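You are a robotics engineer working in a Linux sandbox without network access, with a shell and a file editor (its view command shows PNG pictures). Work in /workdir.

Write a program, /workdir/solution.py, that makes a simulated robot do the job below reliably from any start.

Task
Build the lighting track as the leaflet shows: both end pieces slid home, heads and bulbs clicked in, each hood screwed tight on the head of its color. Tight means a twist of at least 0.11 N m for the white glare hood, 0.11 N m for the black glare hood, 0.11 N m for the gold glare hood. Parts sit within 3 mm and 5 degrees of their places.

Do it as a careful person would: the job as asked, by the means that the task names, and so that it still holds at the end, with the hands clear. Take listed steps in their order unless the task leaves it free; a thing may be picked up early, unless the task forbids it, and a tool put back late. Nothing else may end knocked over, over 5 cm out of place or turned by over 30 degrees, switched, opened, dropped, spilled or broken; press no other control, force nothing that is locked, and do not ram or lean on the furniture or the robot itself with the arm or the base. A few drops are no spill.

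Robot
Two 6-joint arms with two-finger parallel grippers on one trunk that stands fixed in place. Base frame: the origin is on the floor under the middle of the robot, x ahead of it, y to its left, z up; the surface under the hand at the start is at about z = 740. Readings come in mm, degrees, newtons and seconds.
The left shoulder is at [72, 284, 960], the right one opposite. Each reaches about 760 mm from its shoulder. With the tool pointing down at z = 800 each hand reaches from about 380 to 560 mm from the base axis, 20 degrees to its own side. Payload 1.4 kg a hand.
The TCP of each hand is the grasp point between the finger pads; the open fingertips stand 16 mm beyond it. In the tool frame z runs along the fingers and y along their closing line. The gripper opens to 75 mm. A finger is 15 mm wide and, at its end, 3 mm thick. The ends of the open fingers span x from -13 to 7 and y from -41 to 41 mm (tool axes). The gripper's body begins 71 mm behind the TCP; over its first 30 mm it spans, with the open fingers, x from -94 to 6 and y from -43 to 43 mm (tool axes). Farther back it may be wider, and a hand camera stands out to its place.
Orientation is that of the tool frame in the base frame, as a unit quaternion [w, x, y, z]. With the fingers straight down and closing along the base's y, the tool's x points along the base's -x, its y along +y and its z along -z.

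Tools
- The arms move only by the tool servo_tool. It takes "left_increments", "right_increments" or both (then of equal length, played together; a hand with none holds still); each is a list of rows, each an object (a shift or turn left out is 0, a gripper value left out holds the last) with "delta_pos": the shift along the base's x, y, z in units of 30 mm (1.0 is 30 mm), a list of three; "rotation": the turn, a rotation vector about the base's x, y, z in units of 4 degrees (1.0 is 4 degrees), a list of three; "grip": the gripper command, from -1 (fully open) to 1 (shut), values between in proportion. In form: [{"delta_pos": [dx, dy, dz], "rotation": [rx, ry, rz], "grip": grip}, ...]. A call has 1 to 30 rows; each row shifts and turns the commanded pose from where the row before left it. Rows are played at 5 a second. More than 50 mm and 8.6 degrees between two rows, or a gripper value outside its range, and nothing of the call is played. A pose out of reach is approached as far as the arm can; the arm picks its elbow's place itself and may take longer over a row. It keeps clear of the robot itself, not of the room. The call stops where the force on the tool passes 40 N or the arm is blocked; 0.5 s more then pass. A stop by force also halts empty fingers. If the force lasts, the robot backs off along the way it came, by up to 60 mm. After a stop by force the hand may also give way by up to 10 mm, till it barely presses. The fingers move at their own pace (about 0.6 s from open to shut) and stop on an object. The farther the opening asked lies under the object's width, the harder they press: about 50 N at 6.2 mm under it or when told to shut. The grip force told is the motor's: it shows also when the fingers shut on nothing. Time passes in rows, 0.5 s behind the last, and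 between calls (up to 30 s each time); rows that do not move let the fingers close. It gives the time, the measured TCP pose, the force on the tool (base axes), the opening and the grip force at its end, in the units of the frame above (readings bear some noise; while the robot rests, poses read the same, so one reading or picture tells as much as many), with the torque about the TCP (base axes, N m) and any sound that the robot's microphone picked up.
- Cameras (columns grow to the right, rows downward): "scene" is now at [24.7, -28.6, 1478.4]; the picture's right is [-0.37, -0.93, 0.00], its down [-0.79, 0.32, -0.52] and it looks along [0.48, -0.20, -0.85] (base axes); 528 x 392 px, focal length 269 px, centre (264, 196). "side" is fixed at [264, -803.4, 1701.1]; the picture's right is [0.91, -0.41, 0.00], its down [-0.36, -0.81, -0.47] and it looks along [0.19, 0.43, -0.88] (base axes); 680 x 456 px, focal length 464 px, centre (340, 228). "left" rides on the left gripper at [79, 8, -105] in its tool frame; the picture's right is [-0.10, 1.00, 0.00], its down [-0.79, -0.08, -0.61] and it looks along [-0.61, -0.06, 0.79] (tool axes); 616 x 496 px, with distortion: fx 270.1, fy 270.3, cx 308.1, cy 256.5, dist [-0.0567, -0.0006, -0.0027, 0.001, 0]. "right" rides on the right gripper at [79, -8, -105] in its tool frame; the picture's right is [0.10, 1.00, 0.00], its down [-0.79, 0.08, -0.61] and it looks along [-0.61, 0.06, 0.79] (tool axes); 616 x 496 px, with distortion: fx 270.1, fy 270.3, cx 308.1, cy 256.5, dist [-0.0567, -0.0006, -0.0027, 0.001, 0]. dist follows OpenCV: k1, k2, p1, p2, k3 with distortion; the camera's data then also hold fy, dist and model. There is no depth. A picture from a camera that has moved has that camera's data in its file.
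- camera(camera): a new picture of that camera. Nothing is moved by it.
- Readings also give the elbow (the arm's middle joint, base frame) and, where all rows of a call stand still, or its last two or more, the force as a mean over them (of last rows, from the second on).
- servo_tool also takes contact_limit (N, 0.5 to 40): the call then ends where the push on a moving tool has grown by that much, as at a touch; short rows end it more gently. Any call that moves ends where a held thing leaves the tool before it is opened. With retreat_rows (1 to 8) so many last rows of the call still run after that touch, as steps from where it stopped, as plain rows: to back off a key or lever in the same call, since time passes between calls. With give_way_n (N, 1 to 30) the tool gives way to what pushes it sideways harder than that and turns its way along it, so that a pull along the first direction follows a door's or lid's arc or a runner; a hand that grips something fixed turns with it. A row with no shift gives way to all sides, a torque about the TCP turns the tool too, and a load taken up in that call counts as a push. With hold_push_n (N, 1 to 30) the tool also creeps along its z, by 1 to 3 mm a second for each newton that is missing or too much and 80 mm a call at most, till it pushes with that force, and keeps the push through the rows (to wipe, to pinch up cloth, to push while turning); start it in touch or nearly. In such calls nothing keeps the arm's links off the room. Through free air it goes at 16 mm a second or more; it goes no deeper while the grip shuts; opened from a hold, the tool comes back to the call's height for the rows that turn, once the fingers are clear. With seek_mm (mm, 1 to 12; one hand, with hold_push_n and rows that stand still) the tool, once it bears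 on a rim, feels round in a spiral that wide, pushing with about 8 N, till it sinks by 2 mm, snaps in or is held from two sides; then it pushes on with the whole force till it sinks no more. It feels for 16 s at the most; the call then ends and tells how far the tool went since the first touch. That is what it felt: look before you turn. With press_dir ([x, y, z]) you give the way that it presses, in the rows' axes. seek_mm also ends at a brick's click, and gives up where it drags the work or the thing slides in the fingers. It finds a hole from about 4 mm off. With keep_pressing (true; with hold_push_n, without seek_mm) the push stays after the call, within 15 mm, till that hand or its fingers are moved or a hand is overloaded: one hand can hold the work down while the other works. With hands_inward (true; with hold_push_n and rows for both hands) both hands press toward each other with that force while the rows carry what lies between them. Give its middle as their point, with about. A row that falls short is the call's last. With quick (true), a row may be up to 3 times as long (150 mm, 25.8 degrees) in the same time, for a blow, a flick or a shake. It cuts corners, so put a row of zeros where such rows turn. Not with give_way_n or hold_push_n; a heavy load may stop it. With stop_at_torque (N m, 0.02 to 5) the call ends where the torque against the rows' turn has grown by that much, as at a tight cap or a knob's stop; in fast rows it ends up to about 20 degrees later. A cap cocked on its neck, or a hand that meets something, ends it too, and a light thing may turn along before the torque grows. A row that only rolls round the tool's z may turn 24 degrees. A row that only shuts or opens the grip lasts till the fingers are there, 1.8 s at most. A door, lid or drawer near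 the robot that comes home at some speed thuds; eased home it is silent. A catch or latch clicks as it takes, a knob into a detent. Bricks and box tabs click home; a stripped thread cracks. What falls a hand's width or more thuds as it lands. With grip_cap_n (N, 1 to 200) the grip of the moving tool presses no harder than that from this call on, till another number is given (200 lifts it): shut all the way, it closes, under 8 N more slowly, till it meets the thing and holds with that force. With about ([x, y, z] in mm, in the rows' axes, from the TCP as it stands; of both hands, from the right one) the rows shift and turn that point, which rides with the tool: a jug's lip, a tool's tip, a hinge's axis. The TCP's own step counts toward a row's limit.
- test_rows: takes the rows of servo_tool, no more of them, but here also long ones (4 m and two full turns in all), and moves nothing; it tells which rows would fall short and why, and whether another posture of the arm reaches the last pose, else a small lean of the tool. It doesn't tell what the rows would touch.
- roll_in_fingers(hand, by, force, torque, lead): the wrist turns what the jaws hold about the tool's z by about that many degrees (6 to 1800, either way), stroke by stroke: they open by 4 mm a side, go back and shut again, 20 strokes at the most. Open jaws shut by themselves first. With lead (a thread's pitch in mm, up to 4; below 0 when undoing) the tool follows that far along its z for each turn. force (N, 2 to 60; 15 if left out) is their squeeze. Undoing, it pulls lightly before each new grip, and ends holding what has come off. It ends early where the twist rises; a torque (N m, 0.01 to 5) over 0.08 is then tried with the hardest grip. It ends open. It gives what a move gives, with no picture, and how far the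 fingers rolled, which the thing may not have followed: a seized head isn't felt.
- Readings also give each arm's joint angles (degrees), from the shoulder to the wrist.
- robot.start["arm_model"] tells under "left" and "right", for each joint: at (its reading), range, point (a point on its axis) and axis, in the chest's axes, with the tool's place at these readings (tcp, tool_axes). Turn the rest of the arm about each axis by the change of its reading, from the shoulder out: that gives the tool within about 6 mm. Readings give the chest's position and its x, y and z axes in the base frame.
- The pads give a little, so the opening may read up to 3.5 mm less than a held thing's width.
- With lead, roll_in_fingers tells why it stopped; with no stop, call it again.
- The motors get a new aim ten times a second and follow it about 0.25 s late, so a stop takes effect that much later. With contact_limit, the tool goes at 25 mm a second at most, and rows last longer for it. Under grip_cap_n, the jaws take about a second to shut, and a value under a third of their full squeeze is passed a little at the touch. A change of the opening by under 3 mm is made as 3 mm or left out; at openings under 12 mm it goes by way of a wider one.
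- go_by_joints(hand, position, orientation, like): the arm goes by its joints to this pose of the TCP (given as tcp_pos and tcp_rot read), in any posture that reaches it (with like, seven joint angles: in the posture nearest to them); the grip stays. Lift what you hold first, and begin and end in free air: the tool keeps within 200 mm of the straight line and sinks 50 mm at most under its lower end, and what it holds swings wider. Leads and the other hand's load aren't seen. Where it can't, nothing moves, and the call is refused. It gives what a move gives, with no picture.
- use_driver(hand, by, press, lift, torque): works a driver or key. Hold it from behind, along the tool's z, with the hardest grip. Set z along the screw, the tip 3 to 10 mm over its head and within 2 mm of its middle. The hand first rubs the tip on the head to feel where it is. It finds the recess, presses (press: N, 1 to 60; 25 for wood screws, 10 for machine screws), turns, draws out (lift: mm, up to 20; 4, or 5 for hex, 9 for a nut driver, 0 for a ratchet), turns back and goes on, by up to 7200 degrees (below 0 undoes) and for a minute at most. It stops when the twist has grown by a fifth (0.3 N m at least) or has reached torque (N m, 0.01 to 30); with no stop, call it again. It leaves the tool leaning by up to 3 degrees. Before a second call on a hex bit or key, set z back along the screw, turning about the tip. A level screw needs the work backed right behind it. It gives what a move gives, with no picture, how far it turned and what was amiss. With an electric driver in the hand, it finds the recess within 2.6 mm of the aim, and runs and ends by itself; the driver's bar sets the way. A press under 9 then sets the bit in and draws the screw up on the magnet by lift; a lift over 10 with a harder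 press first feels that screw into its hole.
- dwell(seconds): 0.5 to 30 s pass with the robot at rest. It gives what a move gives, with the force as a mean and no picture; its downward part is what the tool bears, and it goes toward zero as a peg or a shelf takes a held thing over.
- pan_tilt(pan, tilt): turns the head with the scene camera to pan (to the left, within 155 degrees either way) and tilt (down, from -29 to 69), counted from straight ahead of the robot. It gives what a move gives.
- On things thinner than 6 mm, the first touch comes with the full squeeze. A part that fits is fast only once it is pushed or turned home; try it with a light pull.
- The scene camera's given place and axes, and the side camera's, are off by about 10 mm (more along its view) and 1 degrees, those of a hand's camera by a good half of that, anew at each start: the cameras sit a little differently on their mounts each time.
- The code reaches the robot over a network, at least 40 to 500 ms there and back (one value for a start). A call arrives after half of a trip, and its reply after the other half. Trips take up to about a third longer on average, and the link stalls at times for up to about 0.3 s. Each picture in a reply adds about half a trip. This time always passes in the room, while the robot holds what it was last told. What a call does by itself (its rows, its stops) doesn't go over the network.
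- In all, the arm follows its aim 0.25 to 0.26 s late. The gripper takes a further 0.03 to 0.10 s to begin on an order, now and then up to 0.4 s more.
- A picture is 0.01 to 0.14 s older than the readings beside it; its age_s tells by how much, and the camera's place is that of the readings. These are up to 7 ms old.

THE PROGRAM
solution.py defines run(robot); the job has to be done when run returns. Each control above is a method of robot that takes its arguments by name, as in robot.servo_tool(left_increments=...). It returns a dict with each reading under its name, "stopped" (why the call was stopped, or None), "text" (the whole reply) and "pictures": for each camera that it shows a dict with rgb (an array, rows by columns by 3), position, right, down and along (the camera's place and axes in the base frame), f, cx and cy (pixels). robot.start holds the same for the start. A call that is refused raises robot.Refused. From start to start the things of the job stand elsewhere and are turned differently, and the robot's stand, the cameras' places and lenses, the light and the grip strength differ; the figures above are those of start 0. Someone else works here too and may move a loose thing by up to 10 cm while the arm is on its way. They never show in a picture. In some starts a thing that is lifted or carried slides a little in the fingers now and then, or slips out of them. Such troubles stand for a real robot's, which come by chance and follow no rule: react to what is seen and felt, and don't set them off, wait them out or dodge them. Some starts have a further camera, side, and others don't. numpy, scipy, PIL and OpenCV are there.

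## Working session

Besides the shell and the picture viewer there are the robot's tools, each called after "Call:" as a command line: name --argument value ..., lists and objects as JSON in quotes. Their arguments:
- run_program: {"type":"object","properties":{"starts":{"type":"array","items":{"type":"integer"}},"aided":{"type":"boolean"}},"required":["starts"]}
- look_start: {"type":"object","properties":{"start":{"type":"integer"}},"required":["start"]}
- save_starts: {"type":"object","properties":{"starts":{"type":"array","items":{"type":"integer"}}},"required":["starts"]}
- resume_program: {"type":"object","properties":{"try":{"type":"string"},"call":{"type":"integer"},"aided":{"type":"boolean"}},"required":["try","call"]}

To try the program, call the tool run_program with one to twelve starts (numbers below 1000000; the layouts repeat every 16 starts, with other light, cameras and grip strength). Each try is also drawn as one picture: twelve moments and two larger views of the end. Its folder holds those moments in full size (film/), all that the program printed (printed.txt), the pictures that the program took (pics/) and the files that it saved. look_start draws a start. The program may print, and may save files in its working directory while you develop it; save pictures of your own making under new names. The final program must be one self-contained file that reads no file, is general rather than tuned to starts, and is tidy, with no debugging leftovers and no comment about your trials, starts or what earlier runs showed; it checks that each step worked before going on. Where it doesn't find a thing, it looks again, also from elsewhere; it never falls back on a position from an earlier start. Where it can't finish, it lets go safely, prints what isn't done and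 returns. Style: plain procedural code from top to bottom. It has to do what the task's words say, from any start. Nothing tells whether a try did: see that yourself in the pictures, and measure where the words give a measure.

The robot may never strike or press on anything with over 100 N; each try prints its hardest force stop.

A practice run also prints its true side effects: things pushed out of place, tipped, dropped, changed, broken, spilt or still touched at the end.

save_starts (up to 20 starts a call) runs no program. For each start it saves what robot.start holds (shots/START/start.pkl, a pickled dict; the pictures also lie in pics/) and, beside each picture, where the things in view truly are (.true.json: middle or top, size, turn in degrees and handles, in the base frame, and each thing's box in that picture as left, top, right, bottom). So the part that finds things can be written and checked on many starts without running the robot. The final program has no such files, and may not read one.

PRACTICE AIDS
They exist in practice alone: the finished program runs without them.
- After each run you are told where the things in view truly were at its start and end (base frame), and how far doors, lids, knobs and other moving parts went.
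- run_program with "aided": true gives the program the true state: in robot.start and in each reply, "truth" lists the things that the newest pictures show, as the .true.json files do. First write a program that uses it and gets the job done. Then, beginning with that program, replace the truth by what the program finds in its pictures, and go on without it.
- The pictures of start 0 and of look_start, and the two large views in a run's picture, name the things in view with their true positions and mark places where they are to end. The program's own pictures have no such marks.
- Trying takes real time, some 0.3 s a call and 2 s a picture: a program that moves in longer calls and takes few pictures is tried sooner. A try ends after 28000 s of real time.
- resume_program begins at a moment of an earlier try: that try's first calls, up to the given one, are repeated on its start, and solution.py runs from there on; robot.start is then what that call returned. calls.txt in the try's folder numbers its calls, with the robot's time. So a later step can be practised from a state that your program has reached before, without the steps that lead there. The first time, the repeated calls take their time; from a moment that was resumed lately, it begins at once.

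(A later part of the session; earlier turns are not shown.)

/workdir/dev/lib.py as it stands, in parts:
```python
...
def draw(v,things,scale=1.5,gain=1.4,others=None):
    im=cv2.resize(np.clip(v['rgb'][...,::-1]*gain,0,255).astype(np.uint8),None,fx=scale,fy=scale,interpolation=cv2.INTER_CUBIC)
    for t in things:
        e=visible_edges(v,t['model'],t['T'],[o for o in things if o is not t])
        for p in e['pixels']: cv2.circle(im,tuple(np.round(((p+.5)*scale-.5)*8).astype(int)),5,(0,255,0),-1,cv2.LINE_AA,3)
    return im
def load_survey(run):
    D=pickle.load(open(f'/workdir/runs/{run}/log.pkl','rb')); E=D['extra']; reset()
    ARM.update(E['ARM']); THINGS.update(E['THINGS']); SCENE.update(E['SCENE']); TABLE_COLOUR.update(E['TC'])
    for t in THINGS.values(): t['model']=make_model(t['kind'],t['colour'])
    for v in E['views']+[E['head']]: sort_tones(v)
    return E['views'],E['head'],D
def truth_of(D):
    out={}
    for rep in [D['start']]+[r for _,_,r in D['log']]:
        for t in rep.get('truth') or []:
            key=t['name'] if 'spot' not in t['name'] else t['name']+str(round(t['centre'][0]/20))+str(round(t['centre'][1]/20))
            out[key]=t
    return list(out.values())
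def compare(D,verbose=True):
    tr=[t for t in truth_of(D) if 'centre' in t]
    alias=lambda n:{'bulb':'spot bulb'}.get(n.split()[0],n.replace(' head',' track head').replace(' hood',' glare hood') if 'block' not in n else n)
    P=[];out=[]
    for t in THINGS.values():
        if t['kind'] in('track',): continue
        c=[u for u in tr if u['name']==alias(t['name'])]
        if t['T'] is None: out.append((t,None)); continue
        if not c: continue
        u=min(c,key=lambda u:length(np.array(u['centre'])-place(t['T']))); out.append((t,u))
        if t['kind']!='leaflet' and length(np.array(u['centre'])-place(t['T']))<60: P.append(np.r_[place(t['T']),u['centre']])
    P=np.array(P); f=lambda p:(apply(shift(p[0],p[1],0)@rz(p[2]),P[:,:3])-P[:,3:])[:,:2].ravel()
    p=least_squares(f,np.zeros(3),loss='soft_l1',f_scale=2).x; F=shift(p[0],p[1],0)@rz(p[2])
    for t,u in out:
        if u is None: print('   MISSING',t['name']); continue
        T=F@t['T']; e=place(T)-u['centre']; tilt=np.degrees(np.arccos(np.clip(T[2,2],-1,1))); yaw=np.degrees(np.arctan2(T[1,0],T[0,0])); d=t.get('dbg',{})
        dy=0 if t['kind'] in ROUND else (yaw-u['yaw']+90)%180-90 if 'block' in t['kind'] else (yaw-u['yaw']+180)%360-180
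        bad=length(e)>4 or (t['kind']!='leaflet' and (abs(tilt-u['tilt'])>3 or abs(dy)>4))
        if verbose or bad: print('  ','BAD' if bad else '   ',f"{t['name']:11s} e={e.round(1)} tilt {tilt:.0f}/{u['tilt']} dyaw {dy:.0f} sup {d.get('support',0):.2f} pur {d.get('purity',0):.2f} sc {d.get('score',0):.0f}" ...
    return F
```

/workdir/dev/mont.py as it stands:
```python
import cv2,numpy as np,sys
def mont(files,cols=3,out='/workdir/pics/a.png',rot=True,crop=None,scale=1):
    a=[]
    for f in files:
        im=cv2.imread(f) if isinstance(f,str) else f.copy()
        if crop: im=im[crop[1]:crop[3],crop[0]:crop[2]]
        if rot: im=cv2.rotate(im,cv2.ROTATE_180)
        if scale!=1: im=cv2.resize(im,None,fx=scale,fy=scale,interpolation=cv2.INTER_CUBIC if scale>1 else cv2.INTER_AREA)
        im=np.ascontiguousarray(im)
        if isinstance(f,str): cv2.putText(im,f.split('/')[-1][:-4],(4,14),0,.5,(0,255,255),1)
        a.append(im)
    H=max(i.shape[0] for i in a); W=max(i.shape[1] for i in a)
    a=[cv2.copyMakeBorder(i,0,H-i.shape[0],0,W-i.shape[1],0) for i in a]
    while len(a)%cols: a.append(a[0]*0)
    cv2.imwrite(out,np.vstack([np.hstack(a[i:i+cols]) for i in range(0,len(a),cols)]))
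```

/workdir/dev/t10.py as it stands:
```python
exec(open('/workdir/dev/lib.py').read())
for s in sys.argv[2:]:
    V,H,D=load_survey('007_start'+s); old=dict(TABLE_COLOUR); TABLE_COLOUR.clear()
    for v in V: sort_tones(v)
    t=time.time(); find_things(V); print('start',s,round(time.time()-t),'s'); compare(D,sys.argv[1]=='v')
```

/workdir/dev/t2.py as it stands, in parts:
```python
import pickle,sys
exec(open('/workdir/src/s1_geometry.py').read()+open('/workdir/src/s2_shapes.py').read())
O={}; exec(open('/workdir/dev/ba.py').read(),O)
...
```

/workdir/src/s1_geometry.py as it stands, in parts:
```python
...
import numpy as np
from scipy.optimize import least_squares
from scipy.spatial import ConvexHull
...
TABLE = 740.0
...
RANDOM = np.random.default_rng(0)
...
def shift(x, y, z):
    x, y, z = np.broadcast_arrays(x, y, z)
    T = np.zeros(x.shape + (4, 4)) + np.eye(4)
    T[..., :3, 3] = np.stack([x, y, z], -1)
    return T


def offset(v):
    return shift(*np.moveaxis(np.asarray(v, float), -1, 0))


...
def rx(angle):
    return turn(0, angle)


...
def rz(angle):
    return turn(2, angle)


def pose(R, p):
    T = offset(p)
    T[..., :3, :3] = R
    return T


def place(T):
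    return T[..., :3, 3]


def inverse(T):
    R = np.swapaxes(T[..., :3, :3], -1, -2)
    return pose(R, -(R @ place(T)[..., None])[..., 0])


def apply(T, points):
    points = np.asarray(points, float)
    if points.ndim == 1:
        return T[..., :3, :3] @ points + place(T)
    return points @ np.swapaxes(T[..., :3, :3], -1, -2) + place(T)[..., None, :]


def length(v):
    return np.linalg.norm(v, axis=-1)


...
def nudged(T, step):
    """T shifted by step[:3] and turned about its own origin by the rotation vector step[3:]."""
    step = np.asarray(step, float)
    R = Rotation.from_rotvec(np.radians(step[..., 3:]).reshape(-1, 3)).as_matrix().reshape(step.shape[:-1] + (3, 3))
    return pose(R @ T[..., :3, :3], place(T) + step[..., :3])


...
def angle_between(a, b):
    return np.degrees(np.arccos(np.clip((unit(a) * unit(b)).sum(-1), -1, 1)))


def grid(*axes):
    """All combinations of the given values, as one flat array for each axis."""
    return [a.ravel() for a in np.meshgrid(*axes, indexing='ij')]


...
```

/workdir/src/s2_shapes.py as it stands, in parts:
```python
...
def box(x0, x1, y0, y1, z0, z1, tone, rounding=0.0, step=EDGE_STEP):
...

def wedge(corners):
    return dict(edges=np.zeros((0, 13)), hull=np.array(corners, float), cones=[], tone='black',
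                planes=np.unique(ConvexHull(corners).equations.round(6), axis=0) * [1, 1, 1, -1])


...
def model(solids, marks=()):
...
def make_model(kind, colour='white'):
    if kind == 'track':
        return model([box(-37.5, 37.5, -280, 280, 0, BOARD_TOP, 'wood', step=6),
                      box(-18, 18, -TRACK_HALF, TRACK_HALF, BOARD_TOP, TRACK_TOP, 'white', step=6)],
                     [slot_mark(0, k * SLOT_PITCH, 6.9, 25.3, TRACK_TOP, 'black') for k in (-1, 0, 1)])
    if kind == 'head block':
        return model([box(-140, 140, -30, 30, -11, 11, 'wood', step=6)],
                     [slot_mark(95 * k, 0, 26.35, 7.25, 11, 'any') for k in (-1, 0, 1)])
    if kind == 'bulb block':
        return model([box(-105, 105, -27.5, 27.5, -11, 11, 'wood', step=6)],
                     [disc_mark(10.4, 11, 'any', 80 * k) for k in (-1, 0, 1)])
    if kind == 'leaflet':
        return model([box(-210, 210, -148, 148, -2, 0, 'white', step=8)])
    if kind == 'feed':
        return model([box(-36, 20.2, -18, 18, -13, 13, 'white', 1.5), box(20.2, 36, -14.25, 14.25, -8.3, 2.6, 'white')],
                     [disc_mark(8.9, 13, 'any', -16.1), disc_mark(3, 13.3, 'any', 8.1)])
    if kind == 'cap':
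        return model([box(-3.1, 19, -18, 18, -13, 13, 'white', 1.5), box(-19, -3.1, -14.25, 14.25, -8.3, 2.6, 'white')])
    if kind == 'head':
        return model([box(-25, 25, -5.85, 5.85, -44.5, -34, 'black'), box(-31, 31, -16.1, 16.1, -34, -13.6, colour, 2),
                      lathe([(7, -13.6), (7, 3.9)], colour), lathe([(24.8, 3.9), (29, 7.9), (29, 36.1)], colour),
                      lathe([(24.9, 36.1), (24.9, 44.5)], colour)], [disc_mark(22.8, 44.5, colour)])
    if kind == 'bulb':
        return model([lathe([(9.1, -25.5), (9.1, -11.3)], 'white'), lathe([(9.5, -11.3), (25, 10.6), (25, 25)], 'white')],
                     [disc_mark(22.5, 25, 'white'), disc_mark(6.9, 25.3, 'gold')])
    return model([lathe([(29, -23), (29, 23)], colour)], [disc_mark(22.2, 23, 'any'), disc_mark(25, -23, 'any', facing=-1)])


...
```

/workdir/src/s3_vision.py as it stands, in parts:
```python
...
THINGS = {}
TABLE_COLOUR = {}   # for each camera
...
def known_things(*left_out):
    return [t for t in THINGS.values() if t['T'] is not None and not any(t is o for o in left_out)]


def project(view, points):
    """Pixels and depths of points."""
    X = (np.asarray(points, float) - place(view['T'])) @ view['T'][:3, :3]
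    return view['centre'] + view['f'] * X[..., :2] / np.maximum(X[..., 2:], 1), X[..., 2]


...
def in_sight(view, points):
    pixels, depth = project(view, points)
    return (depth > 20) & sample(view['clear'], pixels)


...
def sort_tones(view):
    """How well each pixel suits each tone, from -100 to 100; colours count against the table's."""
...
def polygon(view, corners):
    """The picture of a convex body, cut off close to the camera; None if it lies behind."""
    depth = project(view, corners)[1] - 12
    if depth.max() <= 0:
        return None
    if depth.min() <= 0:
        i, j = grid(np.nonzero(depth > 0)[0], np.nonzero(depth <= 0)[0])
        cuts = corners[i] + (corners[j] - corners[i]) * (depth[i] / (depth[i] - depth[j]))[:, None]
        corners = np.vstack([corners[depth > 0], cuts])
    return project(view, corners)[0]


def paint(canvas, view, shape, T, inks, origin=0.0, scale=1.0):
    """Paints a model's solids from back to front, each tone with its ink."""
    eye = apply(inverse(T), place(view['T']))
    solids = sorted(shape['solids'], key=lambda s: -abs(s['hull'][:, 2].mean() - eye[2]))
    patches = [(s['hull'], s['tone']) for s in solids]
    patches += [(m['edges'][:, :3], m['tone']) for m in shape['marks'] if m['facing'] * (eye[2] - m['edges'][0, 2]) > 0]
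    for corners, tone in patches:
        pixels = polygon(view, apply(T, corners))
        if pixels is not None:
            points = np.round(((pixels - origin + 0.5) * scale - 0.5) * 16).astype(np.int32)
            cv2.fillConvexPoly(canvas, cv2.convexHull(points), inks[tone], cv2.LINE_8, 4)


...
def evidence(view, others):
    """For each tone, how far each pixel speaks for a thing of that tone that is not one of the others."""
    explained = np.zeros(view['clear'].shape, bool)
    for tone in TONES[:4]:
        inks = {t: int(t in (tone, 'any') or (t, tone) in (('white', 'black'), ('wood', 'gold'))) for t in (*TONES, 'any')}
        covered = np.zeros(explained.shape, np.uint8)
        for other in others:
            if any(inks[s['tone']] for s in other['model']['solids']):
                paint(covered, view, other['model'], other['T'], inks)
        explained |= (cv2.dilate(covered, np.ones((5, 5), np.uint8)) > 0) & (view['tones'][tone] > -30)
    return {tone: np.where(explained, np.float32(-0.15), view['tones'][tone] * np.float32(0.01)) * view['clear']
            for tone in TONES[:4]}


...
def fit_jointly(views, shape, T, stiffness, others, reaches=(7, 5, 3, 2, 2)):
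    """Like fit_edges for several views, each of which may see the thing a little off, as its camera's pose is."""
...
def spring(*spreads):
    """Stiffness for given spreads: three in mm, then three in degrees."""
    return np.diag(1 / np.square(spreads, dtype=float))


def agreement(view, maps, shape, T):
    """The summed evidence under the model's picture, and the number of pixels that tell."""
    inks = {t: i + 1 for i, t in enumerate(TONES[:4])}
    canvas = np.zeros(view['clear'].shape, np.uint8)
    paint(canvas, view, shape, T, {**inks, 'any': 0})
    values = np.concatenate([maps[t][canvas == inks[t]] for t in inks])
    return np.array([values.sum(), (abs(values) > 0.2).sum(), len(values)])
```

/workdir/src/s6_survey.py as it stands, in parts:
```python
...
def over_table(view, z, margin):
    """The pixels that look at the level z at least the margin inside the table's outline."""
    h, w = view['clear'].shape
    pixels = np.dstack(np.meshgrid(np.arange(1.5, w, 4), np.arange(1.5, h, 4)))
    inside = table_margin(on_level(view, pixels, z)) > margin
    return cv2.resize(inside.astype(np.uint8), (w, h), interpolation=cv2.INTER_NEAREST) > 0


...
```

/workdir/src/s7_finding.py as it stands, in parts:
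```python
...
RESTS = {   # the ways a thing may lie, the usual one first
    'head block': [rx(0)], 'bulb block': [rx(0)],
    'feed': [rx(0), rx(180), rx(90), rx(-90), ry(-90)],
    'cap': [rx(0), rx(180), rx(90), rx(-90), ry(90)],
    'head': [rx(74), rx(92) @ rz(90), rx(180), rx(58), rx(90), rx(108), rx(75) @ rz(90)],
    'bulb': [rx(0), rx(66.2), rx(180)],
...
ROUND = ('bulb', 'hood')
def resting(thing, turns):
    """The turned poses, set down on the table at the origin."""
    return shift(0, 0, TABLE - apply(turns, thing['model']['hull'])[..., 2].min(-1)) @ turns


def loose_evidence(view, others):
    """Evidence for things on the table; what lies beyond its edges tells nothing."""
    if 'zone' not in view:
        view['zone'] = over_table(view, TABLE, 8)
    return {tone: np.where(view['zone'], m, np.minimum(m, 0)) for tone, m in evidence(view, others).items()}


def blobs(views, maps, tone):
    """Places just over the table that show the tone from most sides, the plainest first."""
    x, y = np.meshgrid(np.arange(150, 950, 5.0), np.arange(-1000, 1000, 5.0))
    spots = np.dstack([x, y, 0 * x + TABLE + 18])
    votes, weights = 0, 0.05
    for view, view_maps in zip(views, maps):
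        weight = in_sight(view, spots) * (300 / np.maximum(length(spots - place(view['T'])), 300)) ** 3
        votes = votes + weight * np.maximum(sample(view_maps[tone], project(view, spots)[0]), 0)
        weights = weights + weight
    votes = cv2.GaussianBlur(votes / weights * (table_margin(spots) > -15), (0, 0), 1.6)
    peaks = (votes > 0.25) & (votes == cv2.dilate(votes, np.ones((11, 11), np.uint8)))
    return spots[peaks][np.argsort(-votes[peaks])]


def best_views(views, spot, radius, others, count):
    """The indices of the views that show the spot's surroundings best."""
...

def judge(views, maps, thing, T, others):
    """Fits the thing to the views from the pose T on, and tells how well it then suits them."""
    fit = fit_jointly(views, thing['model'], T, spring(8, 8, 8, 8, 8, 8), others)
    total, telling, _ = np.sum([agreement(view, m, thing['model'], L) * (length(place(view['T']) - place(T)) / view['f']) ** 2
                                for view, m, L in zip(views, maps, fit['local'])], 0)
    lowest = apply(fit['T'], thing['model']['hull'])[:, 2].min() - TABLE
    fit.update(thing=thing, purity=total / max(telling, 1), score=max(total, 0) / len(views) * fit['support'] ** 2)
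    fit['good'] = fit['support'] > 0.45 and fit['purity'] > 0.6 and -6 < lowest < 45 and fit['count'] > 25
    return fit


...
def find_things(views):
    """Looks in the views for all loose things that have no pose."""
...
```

View /workdir/pics/a.png

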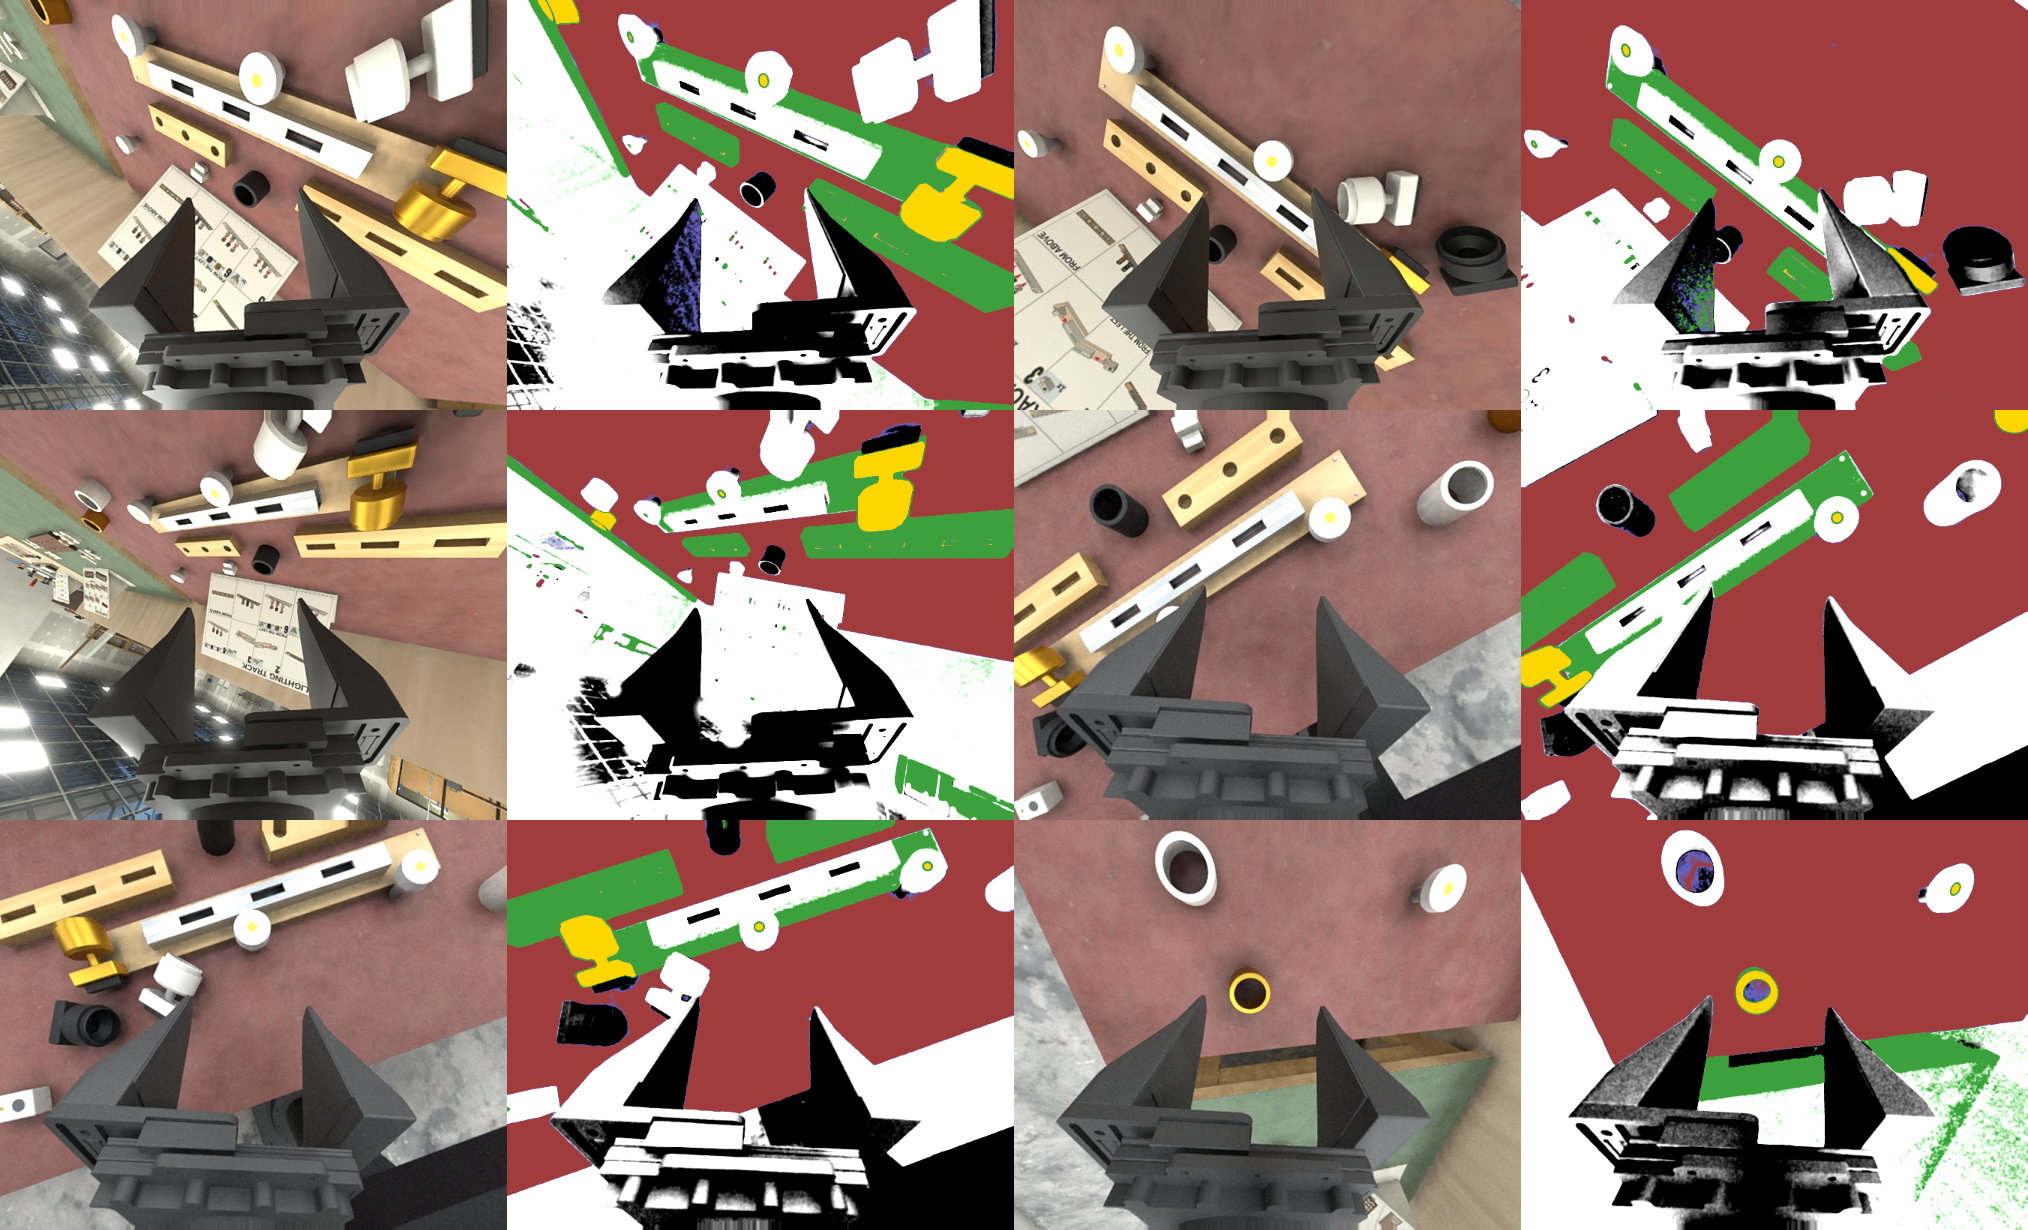

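```bash
cd /workdir && sed -i "s/alias=lambda n:{'bulb':'spot bulb'}.get(n.split()\[0\],/alias=lambda n:{'bulb':'spot bulb'}.get(n[:-2],/" dev/lib.py && cat > dev/t12.py <<'EOF'
exec(open('/workdir/dev/lib.py').read())
V,H,D=load_survey('007_start'+sys.argv[1]); TABLE_COLOUR.clear()
for v in V: sort_tones(v)
_t=try_thing; ims=[]
def try_thing(views,maps,thing,spot,others):
    f=_t(views,maps,thing,spot,others)
    if thing['name'] in sys.argv[2:]:
        print(thing['name'],spot[:2],len(views),f and (place(f['T']).round(),round(f['support'],2),round(f['purity'],2),round(f['score']),f['good']))
        if f and f['score']>300 and len(ims)<24:
            for v,L in list(zip(views,f['local']))+[(views[0],f['local'][0])]*(4-len(views)):
                im=draw(v,[dict(thing,T=L)],2,1.3); c=(project(v,place(L))[0]*2).astype(int); im=cv2.copyMakeBorder(im,400,400,400,400,0); c=np.clip(c,-200,[1500,1300])+400; ims.append(im[c[1]-125:c[1]+125,c[0]-125:c[0]+125])
    return f
find_things(V); mont(ims,8,rot=False)
EOF
python dev/t12.py 8 'white head' 'black hood' 'white hood' | head -40
```

```text
black hood [710.  40.] 4 (array([712.,  36., 767.]), np.float64(0.23), np.float64(0.77), 163, np.False_)
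black hood [480. 305.] 3 (array([490., 314., 771.]), np.float64(0.27), np.float64(0.9), 370, np.False_)
black hood [495. 350.] 4 (array([498., 339., 768.]), np.float64(0.2), np.float64(0.58), 117, np.False_)
black hood [430. 645.] 1 (array([436., 658., 769.]), np.float64(0.31), np.float64(0.71), 89, np.False_)
black hood [645. 640.] 2 (array([600., 623., 800.]), np.float64(0.06), np.float64(-0.11), 0, np.False_)
black hood [ 765. -370.] 4 None
black hood [ 455. -365.] 4 None
black hood [510. 655.] 2 None
black hood [465. 220.] 4 None
white head [510. 170.] 4 (array([495., 185., 766.]), np.float64(0.16), np.float64(0.59), 231, np.False_)
white hood [510. 170.] 4 (array([504., 175., 768.]), np.float64(0.15), np.float64(0.72), 133, np.False_)
white head [ 760. -115.] 4 (array([ 773., -114.,  785.]), np.float64(0.2), np.float64(0.08), 10, np.False_)
white hood [ 760. -115.] 4 (array([ 781., -115.,  762.]), np.float64(0.18), np.float64(0.3), 33, np.False_)
white head [420. 440.] 3 (array([421., 471., 771.]), np.float64(0.07), np.float64(0.01), 1, np.False_)
white hood [420. 440.] 3 (array([417., 457., 769.]), np.float64(0.14), np.float64(0.21), 27, np.False_)
white head [ 815. -225.] 4 (array([ 840., -226.,  777.]), np.float64(0.18), np.float64(0.67), 121, np.False_)
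white hood [ 815. -225.] 4 (array([ 822., -220.,  767.]), np.float64(0.39), np.float64(0.73), 461, np.False_)
white head [ 790. -390.] 4 (array([ 790., -374.,  766.]), np.float64(0.16), np.float64(0.13), 24, np.False_)
white hood [ 790. -390.] 4 (array([ 787., -384.,  767.]), np.float64(0.2), np.float64(0.42), 99, np.False_)
white head [525.  50.] 4 (array([535.,  50., 788.]), np.float64(0.27), np.float64(0.6), 115, np.False_)
white hood [525.  50.] 4 (array([533.,  50., 776.]), np.float64(0.25), np.float64(0.75), 130, np.False_)
white head [375. 640.] 2 (array([370., 657., 764.]), np.float64(0.07), np.float64(0.87), 17, np.False_)
white hood [375. 640.] 2 (array([378., 663., 762.]), np.float64(0.09), np.float64(0.94), 22, np.False_)
white head [ 520. -205.] 4 (array([ 542., -215.,  771.]), np.float64(0.2), np.float64(0.68), 136, np.False_)
white hood [ 520. -205.] 4 (array([ 530., -201.,  769.]), np.float64(0.16), np.float64(0.82), 92, np.False_)
white head [ 460. -320.] 4 (array([ 466., -346.,  784.]), np.float64(0.14), np.float64(0.18), 32, np.False_)
white hood [ 460. -320.] 4 (array([ 460., -341.,  768.]), np.float64(0.21), np.float64(0.63), 145, np.False_)
white head [ 455. -375.] 4 (array([ 460., -355.,  786.]), np.float64(0.23), np.float64(0.14), 71, np.False_)
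white hood [ 455. -375.] 4 None
white head [620. 630.] 2 None
white hood [620. 630.] 2 None
white head [495. 640.] 2 (array([487., 652., 786.]), np.float64(0.07), np.float64(-0.38), 0, np.False_)
white hood [495. 640.] 2 None
white head [305. 495.] 3 (array([276., 499., 771.]), np.float64(0.08), np.float64(0.02), 0, np.False_)
white hood [305. 495.] 3 (array([282., 499., 771.]), np.float64(0.16), np.float64(0.6), 9, np.False_)
white head [305. 555.] 2 (array([283., 546., 801.]), np.float64(0.03), np.float64(-0.03), 0, np.False_)
white hood [305. 555.] 2 (array([283., 552., 792.]), np.float64(0.19), np.float64(0.36), 13, np.False_)
```

View /workdir/pics/a.png

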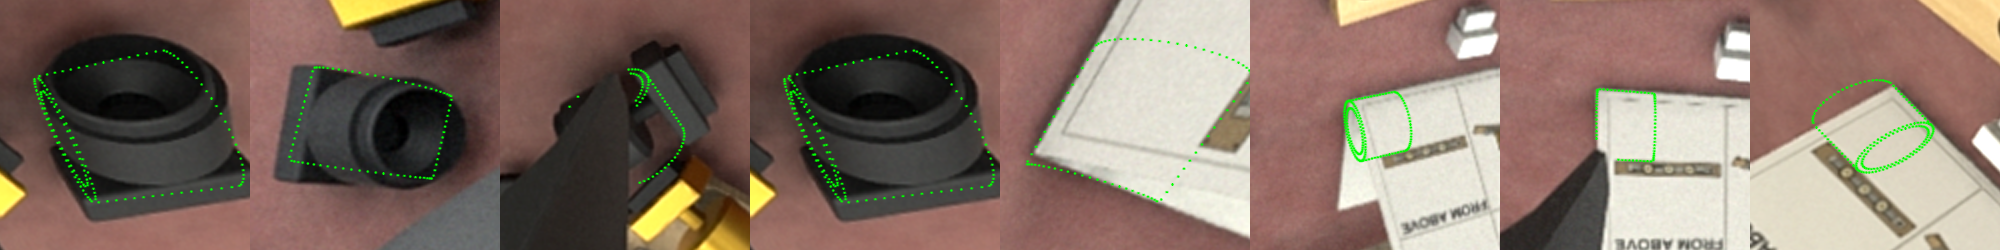

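```bash
cd /workdir && python - <<'EOF'
s=open('src/s2_shapes.py').read()
s=s.replace("def wedge(corners):\n    return dict(edges=np.zeros((0, 13)), hull=np.array(corners, float), cones=[], tone='black',","def wedge(corners, tone='black'):\n    return dict(edges=np.zeros((0, 13)), hull=np.array(corners, float), cones=[], tone=tone,")
s=s.replace("        return model([box(-210, 210, -148, 148, -2, 0, 'white', step=8)])","        stand = [(x, y, z) for x in (-208, 208) for y, z in ((-146, -3), (146, -3), (-63, -173))]\n        return model([box(-210, 210, -148, 148, -2, 0, 'white', step=8), wedge(stand, 'white')])")
open('src/s2_shapes.py','w').write(s)
s=open('src/s7_finding.py').read()
a=s.index('def loose_evidence'); b=s.index('def blobs')
s=s[:a]+'''def loose_evidence(view, others):
    """Evidence for things on the table; what lies beyond its edges tells nothing."""
    if 'zone' not in view:
        top = cv2.erode(((view['tones']['table'] > 50) & view['clear'] & over_table(view, TABLE, -40)).astype(np.uint8), np.ones((5, 5)))
        view['zone'] = np.zeros_like(top)
        if top.any():
            cv2.fillConvexPoly(view['zone'], cv2.convexHull(cv2.findNonZero(top)), 1)
    maps = {tone: np.where(view['zone'], m, np.minimum(m, 0)) for tone, m in evidence(view, others).items()}
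    maps['any'] = np.maximum.reduce([np.maximum(m, 0) for m in maps.values()])
    return maps


'''+s[b:]
a=s.index('def judge')
s=s[:a]+'''def match_level(views, maps, shape, poses, cell, slide):
    """Slides the model along the table from each pose, by up to slide cells, against all views at once.

    Gives the poses found, best first, the area that each explains, and its share of the model's area.
    """
    tones = sorted({s['tone'] for s in [*shape['solids'], *shape['marks']]})
    inks = {t: tuple(float(t == name) for name in tones) for t in tones}
    middle, half = place(poses).mean(0), int(shape['radius'] / cell + 30 / cell + 2)
    span = np.arange(-half - slide, half + slide + 1) * cell
    spots = middle + np.dstack([*np.meshgrid(span, -span), np.zeros((len(span),) * 2)])
    flats, fields = [], []
    for view, view_maps in zip(views, maps):
        eye, pixels = place(view['T']), project(view, spots)[0].astype(np.float32)
        flats.append(dict(T=offset(eye) @ rx(180), f=(eye - middle)[2] / cell, centre=half + (eye - middle)[:2] * [1, -1] / cell))
        fields.append(np.dstack([cv2.remap(view_maps[t], pixels, None, cv2.INTER_LINEAR) for t in tones]))
    found, scores, shares = [], [], []
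    for T in poses:
        table, stencils = 0, []
        for flat, field in zip(flats, fields):
            canvas = np.zeros((4 * half + 2, 4 * half + 2, len(tones)), np.float32)
            paint(canvas, flat, shape, T, inks, 0, 2)
            stencils.append(cv2.resize(canvas, (2 * half + 1,) * 2, interpolation=cv2.INTER_AREA))
            table = table + cv2.matchTemplate(field, stencils[-1], cv2.TM_CCORR)
        _, score, _, (u, v) = cv2.minMaxLoc(table)
        found.append(shift((u - slide) * cell, (slide - v) * cell, 0) @ T)
        scores.append(score * cell ** 2 / len(views))
        shares.append(score / max(np.sum(stencils), 1))
    order = np.argsort(scores)[::-1]
    return np.array(found)[order], np.array(scores)[order], np.array(shares)[order]


def guesses(views, maps, thing, spot):
    """Rough poses of the thing near the spot, as pairs of a score and a pose."""
    shape, found = thing['model'], []
    for k, rest in enumerate(RESTS[thing['kind']]):
        upright = thing['kind'] in ROUND and abs(rest[2, 2]) > 0.99
        turns = rz(np.arange(0, 180 if 'block' in thing['kind'] else 360, 360 if upright else 15.0)) @ rest
        poses, scores, shares = match_level(views[:3], maps[:3], shape, offset(spot * [1, 1, 0]) @ resting(thing, turns),
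                                            shape['radius'] / 12, 11)
        apart = angle_between(poses[:, :3, 0], poses[0, :3, 0]) > 60
        found += [(scores[i] * (0.9 if k else 1), poses[i]) for i in {0, apart.argmax()} if shares[i] > 0.3]
    found.sort(key=lambda guess: -guess[0])
    return [guess for guess in found[:4] if guess[0] > 0.8 * found[0][0]]


def judge(views, maps, thing, T, others):
    """Fits the thing to the views from the pose T on, and tells how well it then suits them."""
    fit = fit_jointly(views, thing['model'], T, spring(8, 8, 8, 8, 8, 8), others)
    total, telling, _ = np.sum([agreement(view, m, thing['model'], L) * (length(place(view['T']) - place(T)) / view['f']) ** 2
                                for view, m, L in zip(views, maps, fit['local'])], 0)
    lowest = apply(fit['T'], thing['model']['hull'])[:, 2].min() - TABLE
    fit.update(purity=total / max(telling, 1), score=max(total, 0) / len(views) * fit['support'] ** 2)
    fit['good'] = fit['support'] > 0.42 and fit['purity'] > 0.5 and -6 < lowest < 45 and fit['count'] > 25
    return fit


def refine(views, maps, thing, T, others):
    """The best fit from a rough pose; the thing may lean on something or stand on it."""
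    shape = thing['model']
    fits = [judge(views, maps, thing, T, others)]
    if fits[0]['support'] < 0.7:
        for size in (1, 0.6, 0.3):
            steps = RANDOM.normal(0, size, (24, 6)) * [0, 0, 7, 8, 8, 8] * ([1, 1, 0, 0, 0, 1] if 'block' in thing['kind'] else 1)
            poses = nudged(T, np.vstack([np.zeros(6), steps]))
            poses[:, 2, 3] += np.maximum(TABLE - 1 - apply(poses, shape['hull'])[..., 2].min(-1), 0)
            T = match_level(views, maps, shape, poses, min(shape['radius'] / 20, 4), 6)[0][0]
        fits.append(judge(views, maps, thing, T, others))
    return max(fits, key=lambda fit: (fit['good'], fit['score']))


def find_things(views):
    """Looks in the views for all loose things that have no pose, the largest first."""
    for tone in ('wood', 'gold', 'black', 'white'):
        trials = {}
        while True:
            wanted = {t['kind']: t for t in THINGS.values() if t['T'] is None and t['colour'] == tone and t['kind'] in RESTS}
            if not wanted:
                break
            others = known_things()
            maps = [loose_evidence(view, others) for view in views]
            queue = []
            for spot in blobs(views, maps, tone)[:14]:
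                for kind, thing in wanted.items():
                    chosen = best_views(views, spot, min(thing['model']['radius'], 100), others, 4)
                    sight = [views[i] for i in chosen], [maps[i] for i in chosen], thing
                    if chosen and (kind, *spot) not in trials:
                        trials[kind, *spot] = dict(guesses=guesses(*sight, spot))
                    if chosen and trials[kind, *spot]['guesses']:
                        queue.append((trials[kind, *spot], sight))
            best = None
            for trial, sight in sorted(queue, key=lambda entry: -entry[0]['guesses'][0][0]):
                if best and trial['guesses'][0][0] < 0.8 * best[2]:
                    break
                if 'fit' not in trial:
                    trial['fit'] = max((refine(*sight, T, others) for _, T in trial['guesses']), key=lambda fit: (fit['good'], fit['score']))
                if trial['fit']['good'] and (not best or trial['fit']['score'] > best[0]['score']):
                    best = trial['fit'], sight[2], trial['guesses'][0][0]
            if not best:
                break
            best[1].update(T=best[0]['T'], info=best[0]['info'], dbg=best[0])
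            trials = {key: trial for key, trial in trials.items() if length(np.array(key[1:]) - place(best[0]['T'])) > 100}


def refit_leaflet(views):
    leaflet, track = THINGS['leaflet'], THINGS['track']
    if leaflet['T'] is not None:
        foot = apply(leaflet['T'], np.stack(grid((-210, 210), -120, 0), -1))
        views = sorted(views, key=lambda view: -in_sight(view, foot).sum() + length(place(view['T']) - foot.mean(0)) / 1000)[:4]
        fits = [fit_jointly(views, leaflet['model'], leaflet['T'] @ shift(x, 0, 0), spring(15, 15, 1, 1, 1, 4), [track], (9, 6, 4, 2))
                for x in range(-60, 61, 20)]
        leaflet['T'] = max(fits, key=lambda fit: fit['support'])['T']
'''
s=s.replace("trials[kind, *spot]","trials[(kind, *spot)]")
open('src/s7_finding.py','w').write(s)
EOF
sed -i 's/t=time.time(); find_things(V)/t=time.time(); refit_leaflet(V); find_things(V)/' dev/t10.py
(python dev/t10.py v 8 > /tmp/a.txt 2>&1 &  python dev/t10.py v 0 > /tmp/b.txt 2>&1; wait); cat /tmp/a.txt /tmp/b.txt
```

```text
start 8 47 s
   BAD leaflet     e=[-24.2   3.1   1. ] tilt 63/0 dyaw 0 sup 0.00 pur 0.00 sc 0
       head block  e=[-0.7 -0.2  0.5] tilt 0/0 dyaw -0 sup 0.88 pur 0.91 sc 17597
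       bulb block  e=[-0.4 -0.5  0.6] tilt 0/0 dyaw 0 sup 0.87 pur 0.99 sc 13564
       power feed  e=[ 0.1 -0.8  0.6] tilt 0/0 dyaw -0 sup 0.88 pur 0.96 sc 4235
       end cap     e=[ 1.8 -1.  -0. ] tilt 2/0 dyaw 0 sup 0.89 pur 0.93 sc 1835
       white head  e=[-0.1 -0.  -0.9] tilt 74/74 dyaw -0 sup 0.85 pur 0.96 sc 10302
       bulb 1      e=[-1.1 -0.4  0.7] tilt 0/0 dyaw 0 sup 0.80 pur 0.95 sc 1655
       white hood  e=[ 0.1  1.  -0.6] tilt 0/0 dyaw 0 sup 0.96 pur 0.99 sc 4386
       black head  e=[-0.   0.4 -0.4] tilt 74/74 dyaw -1 sup 0.67 pur 0.88 sc 3423
       bulb 2      e=[-1.  -0.3  0.4] tilt 0/0 dyaw 0 sup 0.65 pur 0.93 sc 1621
       black hood  e=[ 2.1 -0.4 -2.6] tilt 0/0 dyaw 0 sup 0.94 pur 0.74 sc 2311
   MISSING gold head
       bulb 3      e=[0.1 1.2 3.3] tilt 1/0 dyaw 0 sup 0.72 pur 0.84 sc 2047
       gold hood   e=[-0.1  1.3 -1.5] tilt 0/0 dyaw 0 sup 0.92 pur 0.69 sc 2247
start 0 43 s
   BAD leaflet     e=[-25.4   0.3   1.6] tilt 62/0 dyaw 0 sup 0.00 pur 0.00 sc 0
       head block  e=[-0.2  0.7  1. ] tilt 0/0 dyaw 1 sup 0.88 pur 0.99 sc 19852
       bulb block  e=[-0.2  0.4  0.4] tilt 0/0 dyaw 0 sup 0.86 pur 0.98 sc 9564
       power feed  e=[ 0.3  0.3 -1.1] tilt 1/0 dyaw -0 sup 0.91 pur 0.97 sc 2628
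       end cap     e=[-0.3 -0.8  0.5] tilt 1/0 dyaw 1 sup 0.91 pur 0.94 sc 3043
       white head  e=[-0.2  0.5  0.4] tilt 77/77 dyaw -0 sup 0.79 pur 0.97 sc 6189
       bulb 1      e=[ 0.4 -0.1  0.3] tilt 0/0 dyaw 0 sup 0.79 pur 0.80 sc 1145
       white hood  e=[ 1.5 -0.4 -0.4] tilt 0/0 dyaw 0 sup 0.96 pur 0.99 sc 3228
       black head  e=[-0.3  1.4  0.4] tilt 74/74 dyaw 0 sup 0.72 pur 0.78 sc 3041
       bulb 2      e=[-0.3  1.   0.8] tilt 1/0 dyaw 0 sup 0.67 pur 0.90 sc 999
   BAD black hood  e=[ 3.2 -1.  -2.3] tilt 0/0 dyaw 0 sup 0.89 pur 0.66 sc 1507
       gold head   e=[0.1 0.1 0.5] tilt 90/90 dyaw 0 sup 0.74 pur 0.73 sc 3145
       bulb 3      e=[-0.9 -0.5  1.3] tilt 0/0 dyaw 0 sup 0.70 pur 0.89 sc 2150
       gold hood   e=[-2.1 -1.8 -2.3] tilt 1/0 dyaw 0 sup 0.91 pur 0.79 sc 3698
```

```bash
cd /workdir && sed -i "s/ or (t, tone) in (('white', 'black'), ('wood', 'gold')))/ or (t, tone) == ('white', 'black'))/" src/s3_vision.py && export OMP_NUM_THREADS=1 OPENBLAS_NUM_THREADS=1 && python -m cProfile -s tottime dev/t10.py q 8 | head -32
```

```text
start 8 60 s
   BAD leaflet     e=[-24.3   3.3   1. ] tilt 63/0 dyaw 0 sup 0.00 pur 0.00 sc 0
         15054072 function calls (15023844 primitive calls) in 62.217 seconds

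   Ordered by: internal time

   ncalls  tottime  percall  cumtime  percall filename:lineno(function)
    32463   29.225    0.001   29.225    0.001 {matchTemplate}
   299763    4.894    0.000    5.069    0.000 s3_vision.py:15(project)
   582186    3.313    0.000    3.313    0.000 {method 'reduce' of 'numpy.ufunc' objects}
    37585    1.430    0.000   12.236    0.000 s3_vision.py:96(paint)
      351    1.222    0.003    5.493    0.016 s7_finding.py:20(loose_evidence)
      351    1.145    0.003    3.039    0.009 s3_vision.py:115(evidence)
   205151    1.115    0.000    1.516    0.000 s1_geometry.py:70(apply)
     2232    1.040    0.000    2.106    0.001 s3_vision.py:188(search_edges)
   142722    0.703    0.000    0.703    0.000 {convexHull}
     9375    0.650    0.000    0.650    0.000 {remap}
   246448    0.631    0.000    0.975    0.000 numeric.py:1420(normalize_axis_tuple)
   142722    0.545    0.000    0.545    0.000 {fillConvexPoly}
    32490    0.524    0.000    0.524    0.000 {resize}
   102115    0.500    0.000    1.478    0.000 _linalg.py:2623(norm)
    11487    0.487    0.000    1.064    0.000 s2_shapes.py:125(hidden)
    80877    0.471    0.000    1.977    0.000 s1_geometry.py:22(shift)
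      466    0.466    0.001   42.229    0.091 s7_finding.py:60(match_level)
     7123    0.456    0.000    1.001    0.000 s3_vision.py:31(sample)
   143972    0.452    0.000    4.580    0.000 s3_vision.py:84(polygon)
    12473    0.445    0.000    0.445    0.000 _methods.py:98(_clip)
    81050    0.432    0.000    0.515    0.000 shape_base.py:380(stack)
   123223    0.430    0.000    1.589    0.000 numeric.py:1482(moveaxis)
   121144    0.425    0.000    1.613    0.000 _methods.py:117(_mean)
    67458    0.400    0.000    3.499    0.000 s1_geometry.py:65(inverse)
       13    0.317    0.024    3.016    0.232 s7_finding.py:32(blobs)
```

```bash
cd /workdir && python - <<'EOF'
s=open('src/s7_finding.py').read()
a=s.index("    flats, fields = [], []"); b=s.index("def guesses")
s=s[:a]+'''    size, spectra, areas = [fft.next_fast_len(len(span), True)] * 2, 0, 0
    for view, view_maps in zip(views, maps):
        eye, pixels = place(view['T']), project(view, spots)[0].astype(np.float32)
        from_above = dict(T=offset(eye) @ rx(180), f=(eye - middle)[2] / cell, centre=half + (eye - middle)[:2] * [1, -1] / cell)
        field = np.array([cv2.remap(view_maps[t], pixels, None, cv2.INTER_LINEAR) for t in tones])
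        stencils = np.zeros((len(poses), len(tones), 2 * half + 1, 2 * half + 1), np.float32)
        for stencil, T in zip(stencils, poses):
            canvas = np.zeros((4 * half + 2, 4 * half + 2, len(tones)), np.float32)
            paint(canvas, from_above, shape, T, inks, 0, 2)
            stencil[:] = np.atleast_3d(cv2.resize(canvas, stencil.shape[1:], interpolation=cv2.INTER_AREA)).transpose(2, 0, 1)
        spectra = spectra + (fft.rfft2(field, size) * fft.rfft2(stencils, size).conj()).sum(1)
        areas = areas + stencils.sum((1, 2, 3))
    tables = fft.irfft2(spectra, size)[:, :2 * slide + 1, :2 * slide + 1].reshape(len(poses), -1)
    v, u = np.divmod(tables.argmax(1), 2 * slide + 1)
    scores = tables.max(1)
    order = np.argsort(-scores)
    found = shift((u - slide) * cell, (slide - v) * cell, 0) @ poses
    return found[order], scores[order] * cell ** 2 / len(views), (scores / np.maximum(areas, 1))[order]


'''+s[b:]
open('src/s7_finding.py','w').write(s)
s=open('src/s1_geometry.py').read()
s=s.replace("from scipy.optimize","from scipy import fft\nfrom scipy.optimize")
open('src/s1_geometry.py','w').write(s)
s=open('src/s3_vision.py').read()
s=s.replace('''    depth = project(view, corners)[1] - 12
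    if depth.max() <= 0:
        return None
    if depth.min() <= 0:
        i, j = grid(np.nonzero(depth > 0)[0], np.nonzero(depth <= 0)[0])
        cuts = corners[i] + (corners[j] - corners[i]) * (depth[i] / (depth[i] - depth[j]))[:, None]
        corners = np.vstack([corners[depth > 0], cuts])
    return project(view, corners)[0]''','''    pixels, depth = project(view, corners)
    depth = depth - 12
    if depth.min() > 0:
        return pixels
    if depth.max() <= 0:
        return None
    i, j = grid(np.nonzero(depth > 0)[0], np.nonzero(depth <= 0)[0])
    cuts = corners[i] + (corners[j] - corners[i]) * (depth[i] / (depth[i] - depth[j]))[:, None]
    return project(view, np.vstack([corners[depth > 0], cuts]))[0]''')
s=s.replace("    eye = apply(inverse(T), place(view['T']))\n    solids = sorted(shape['solids'], key=lambda s: -abs(s['hull'][:, 2].mean() - eye[2]))","    eye = (place(view['T']) - place(T)) @ T[:3, :3]\n    solids = sorted(shape['solids'], key=lambda s: -abs((s['hull'][0, 2] + s['hull'][-1, 2]) / 2 - eye[2]))")
open('src/s3_vision.py','w').write(s)
EOF
sed -i "s/bad=length(e)>4 or (t\['kind'\]!='leaflet' and (abs(tilt-u\['tilt'\])>3 or abs(dy)>4))/bad=abs(e[1])>15 if t['kind']=='leaflet' else (length(e)>4.5 or abs(tilt-u['tilt'])>3 or abs(dy)>4 or d.get('support',0)<.55)/" dev/lib.py
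export OMP_NUM_THREADS=1 OPENBLAS_NUM_THREADS=1; (python dev/t10.py q 8 1 2 4 5 7 > /tmp/a.txt 2>&1 &  python dev/t10.py q 0 9 10 11 12 13 > /tmp/b.txt 2>&1; wait); cat /tmp/a.txt /tmp/b.txt
```

```text
start 8 24 s
start 1 17 s
   BAD black head  e=[-1.  -1.7 -1.3] tilt 85/87 dyaw 1 sup 0.51 pur 0.90 sc 2345
start 2 18 s
start 4 16 s
   BAD head block  e=[ 2.1  3.7 -2.2] tilt 1/0 dyaw 0 sup 0.77 pur 0.91 sc 17037
   BAD bulb 1      e=[-0.2 -0.4  2.3] tilt 4/0 dyaw 0 sup 0.68 pur 0.84 sc 1821
start 5 19 s
start 7 18 s
start 0 19 s
start 9 17 s
start 10 15 s
   BAD black head  e=[-0.5  0.8  0.2] tilt 73/74 dyaw -3 sup 0.50 pur 0.83 sc 1463
start 11 17 s
start 12 19 s
   BAD black head  e=[0.1 0.3 0.1] tilt 84/85 dyaw 0 sup 0.54 pur 0.92 sc 3047
   BAD black hood  e=[ 2.3 -2.6 -3.3] tilt 0/0 dyaw 0 sup 0.89 pur 0.77 sc 3329
start 13 17 s
   MISSING bulb 1
   MISSING bulb 2
```

```bash
cd /workdir && cat > dev/t12.py <<'EOF'
exec(open('/workdir/dev/lib.py').read())
V,H,D=load_survey('007_start'+sys.argv[1]); TABLE_COLOUR.clear()
for v in V: sort_tones(v)
_t=refine; ims=[]
def crop(v,things,p,h=125,s=2):
    im=draw(v,things,s,1.3); c=(project(v,p)[0]*s).astype(int); im=cv2.copyMakeBorder(im,400,400,400,400,0); c=np.clip(c,-200,[1500,1300])+400; return im[c[1]-h:c[1]+h,c[0]-h:c[0]+h]
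def refine(views,maps,thing,T,others):
    f=_t(views,maps,thing,T,others)
    if thing['kind'] in sys.argv[2:]:
        print(thing['name'],len(views),place(f['T']).round(),round(f['T'][2,2],2),round(f['support'],2),round(f['purity'],2),round(f['score']),f['good'])
        if len(ims)<32:
            for v,L in list(zip(views,f['local']))+[(views[0],f['local'][0])]*(4-len(views)): ims.append(crop(v,[dict(thing,T=L)],place(L)))
    return f
refit_leaflet(V); find_things(V); mont(ims,8,rot=False)
print([t['centre'] for t in truth_of(D) if t['name']=='spot bulb'])
EOF
python dev/t12.py 13 bulb | head -40
```

```text
bulb 3 4 [300. 242. 765.] 1.0 0.85 0.94 3469 True
[[330.0, 242.0, 765.0], [645.0, -23.0, 765.0], [642.0, -118.0, 765.0]]
```

View /workdir/pics/a.png

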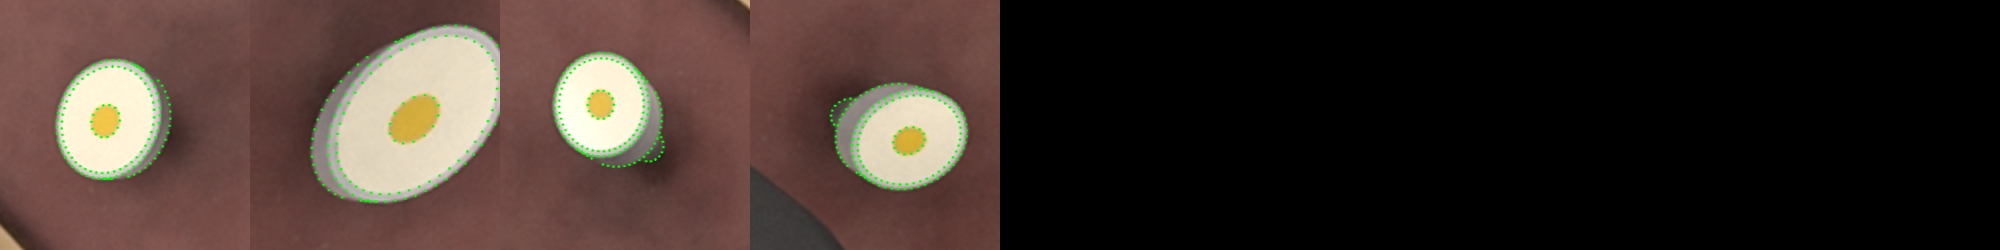

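```bash
cd /workdir && cat > dev/t13.py <<'EOF'
exec(open('/workdir/dev/lib.py').read())
V,H,D=load_survey('007_start13'); TABLE_COLOUR.clear()
for v in V: sort_tones(v)
refit_leaflet(V); find_things(V); others=known_things()
maps=[loose_evidence(v,others) for v in V]; print(blobs(V,maps,'white'))
ch=best_views(V,np.array([615,-70,758.]),60,others,4); ims=[]
for i in ch: ims+=[draw(V[i],others,.75),cv2.resize(np.dstack([np.clip(maps[i]['white']*127+128,0,255).astype(np.uint8)]*3),None,fx=.75,fy=.75)]
mont(ims,4,rot=False)
EOF
python dev/t13.py
```

```text
[[ 615. -120.  758.]
 [ 620.  -20.  758.]
 [ 710. -145.  758.]]
```

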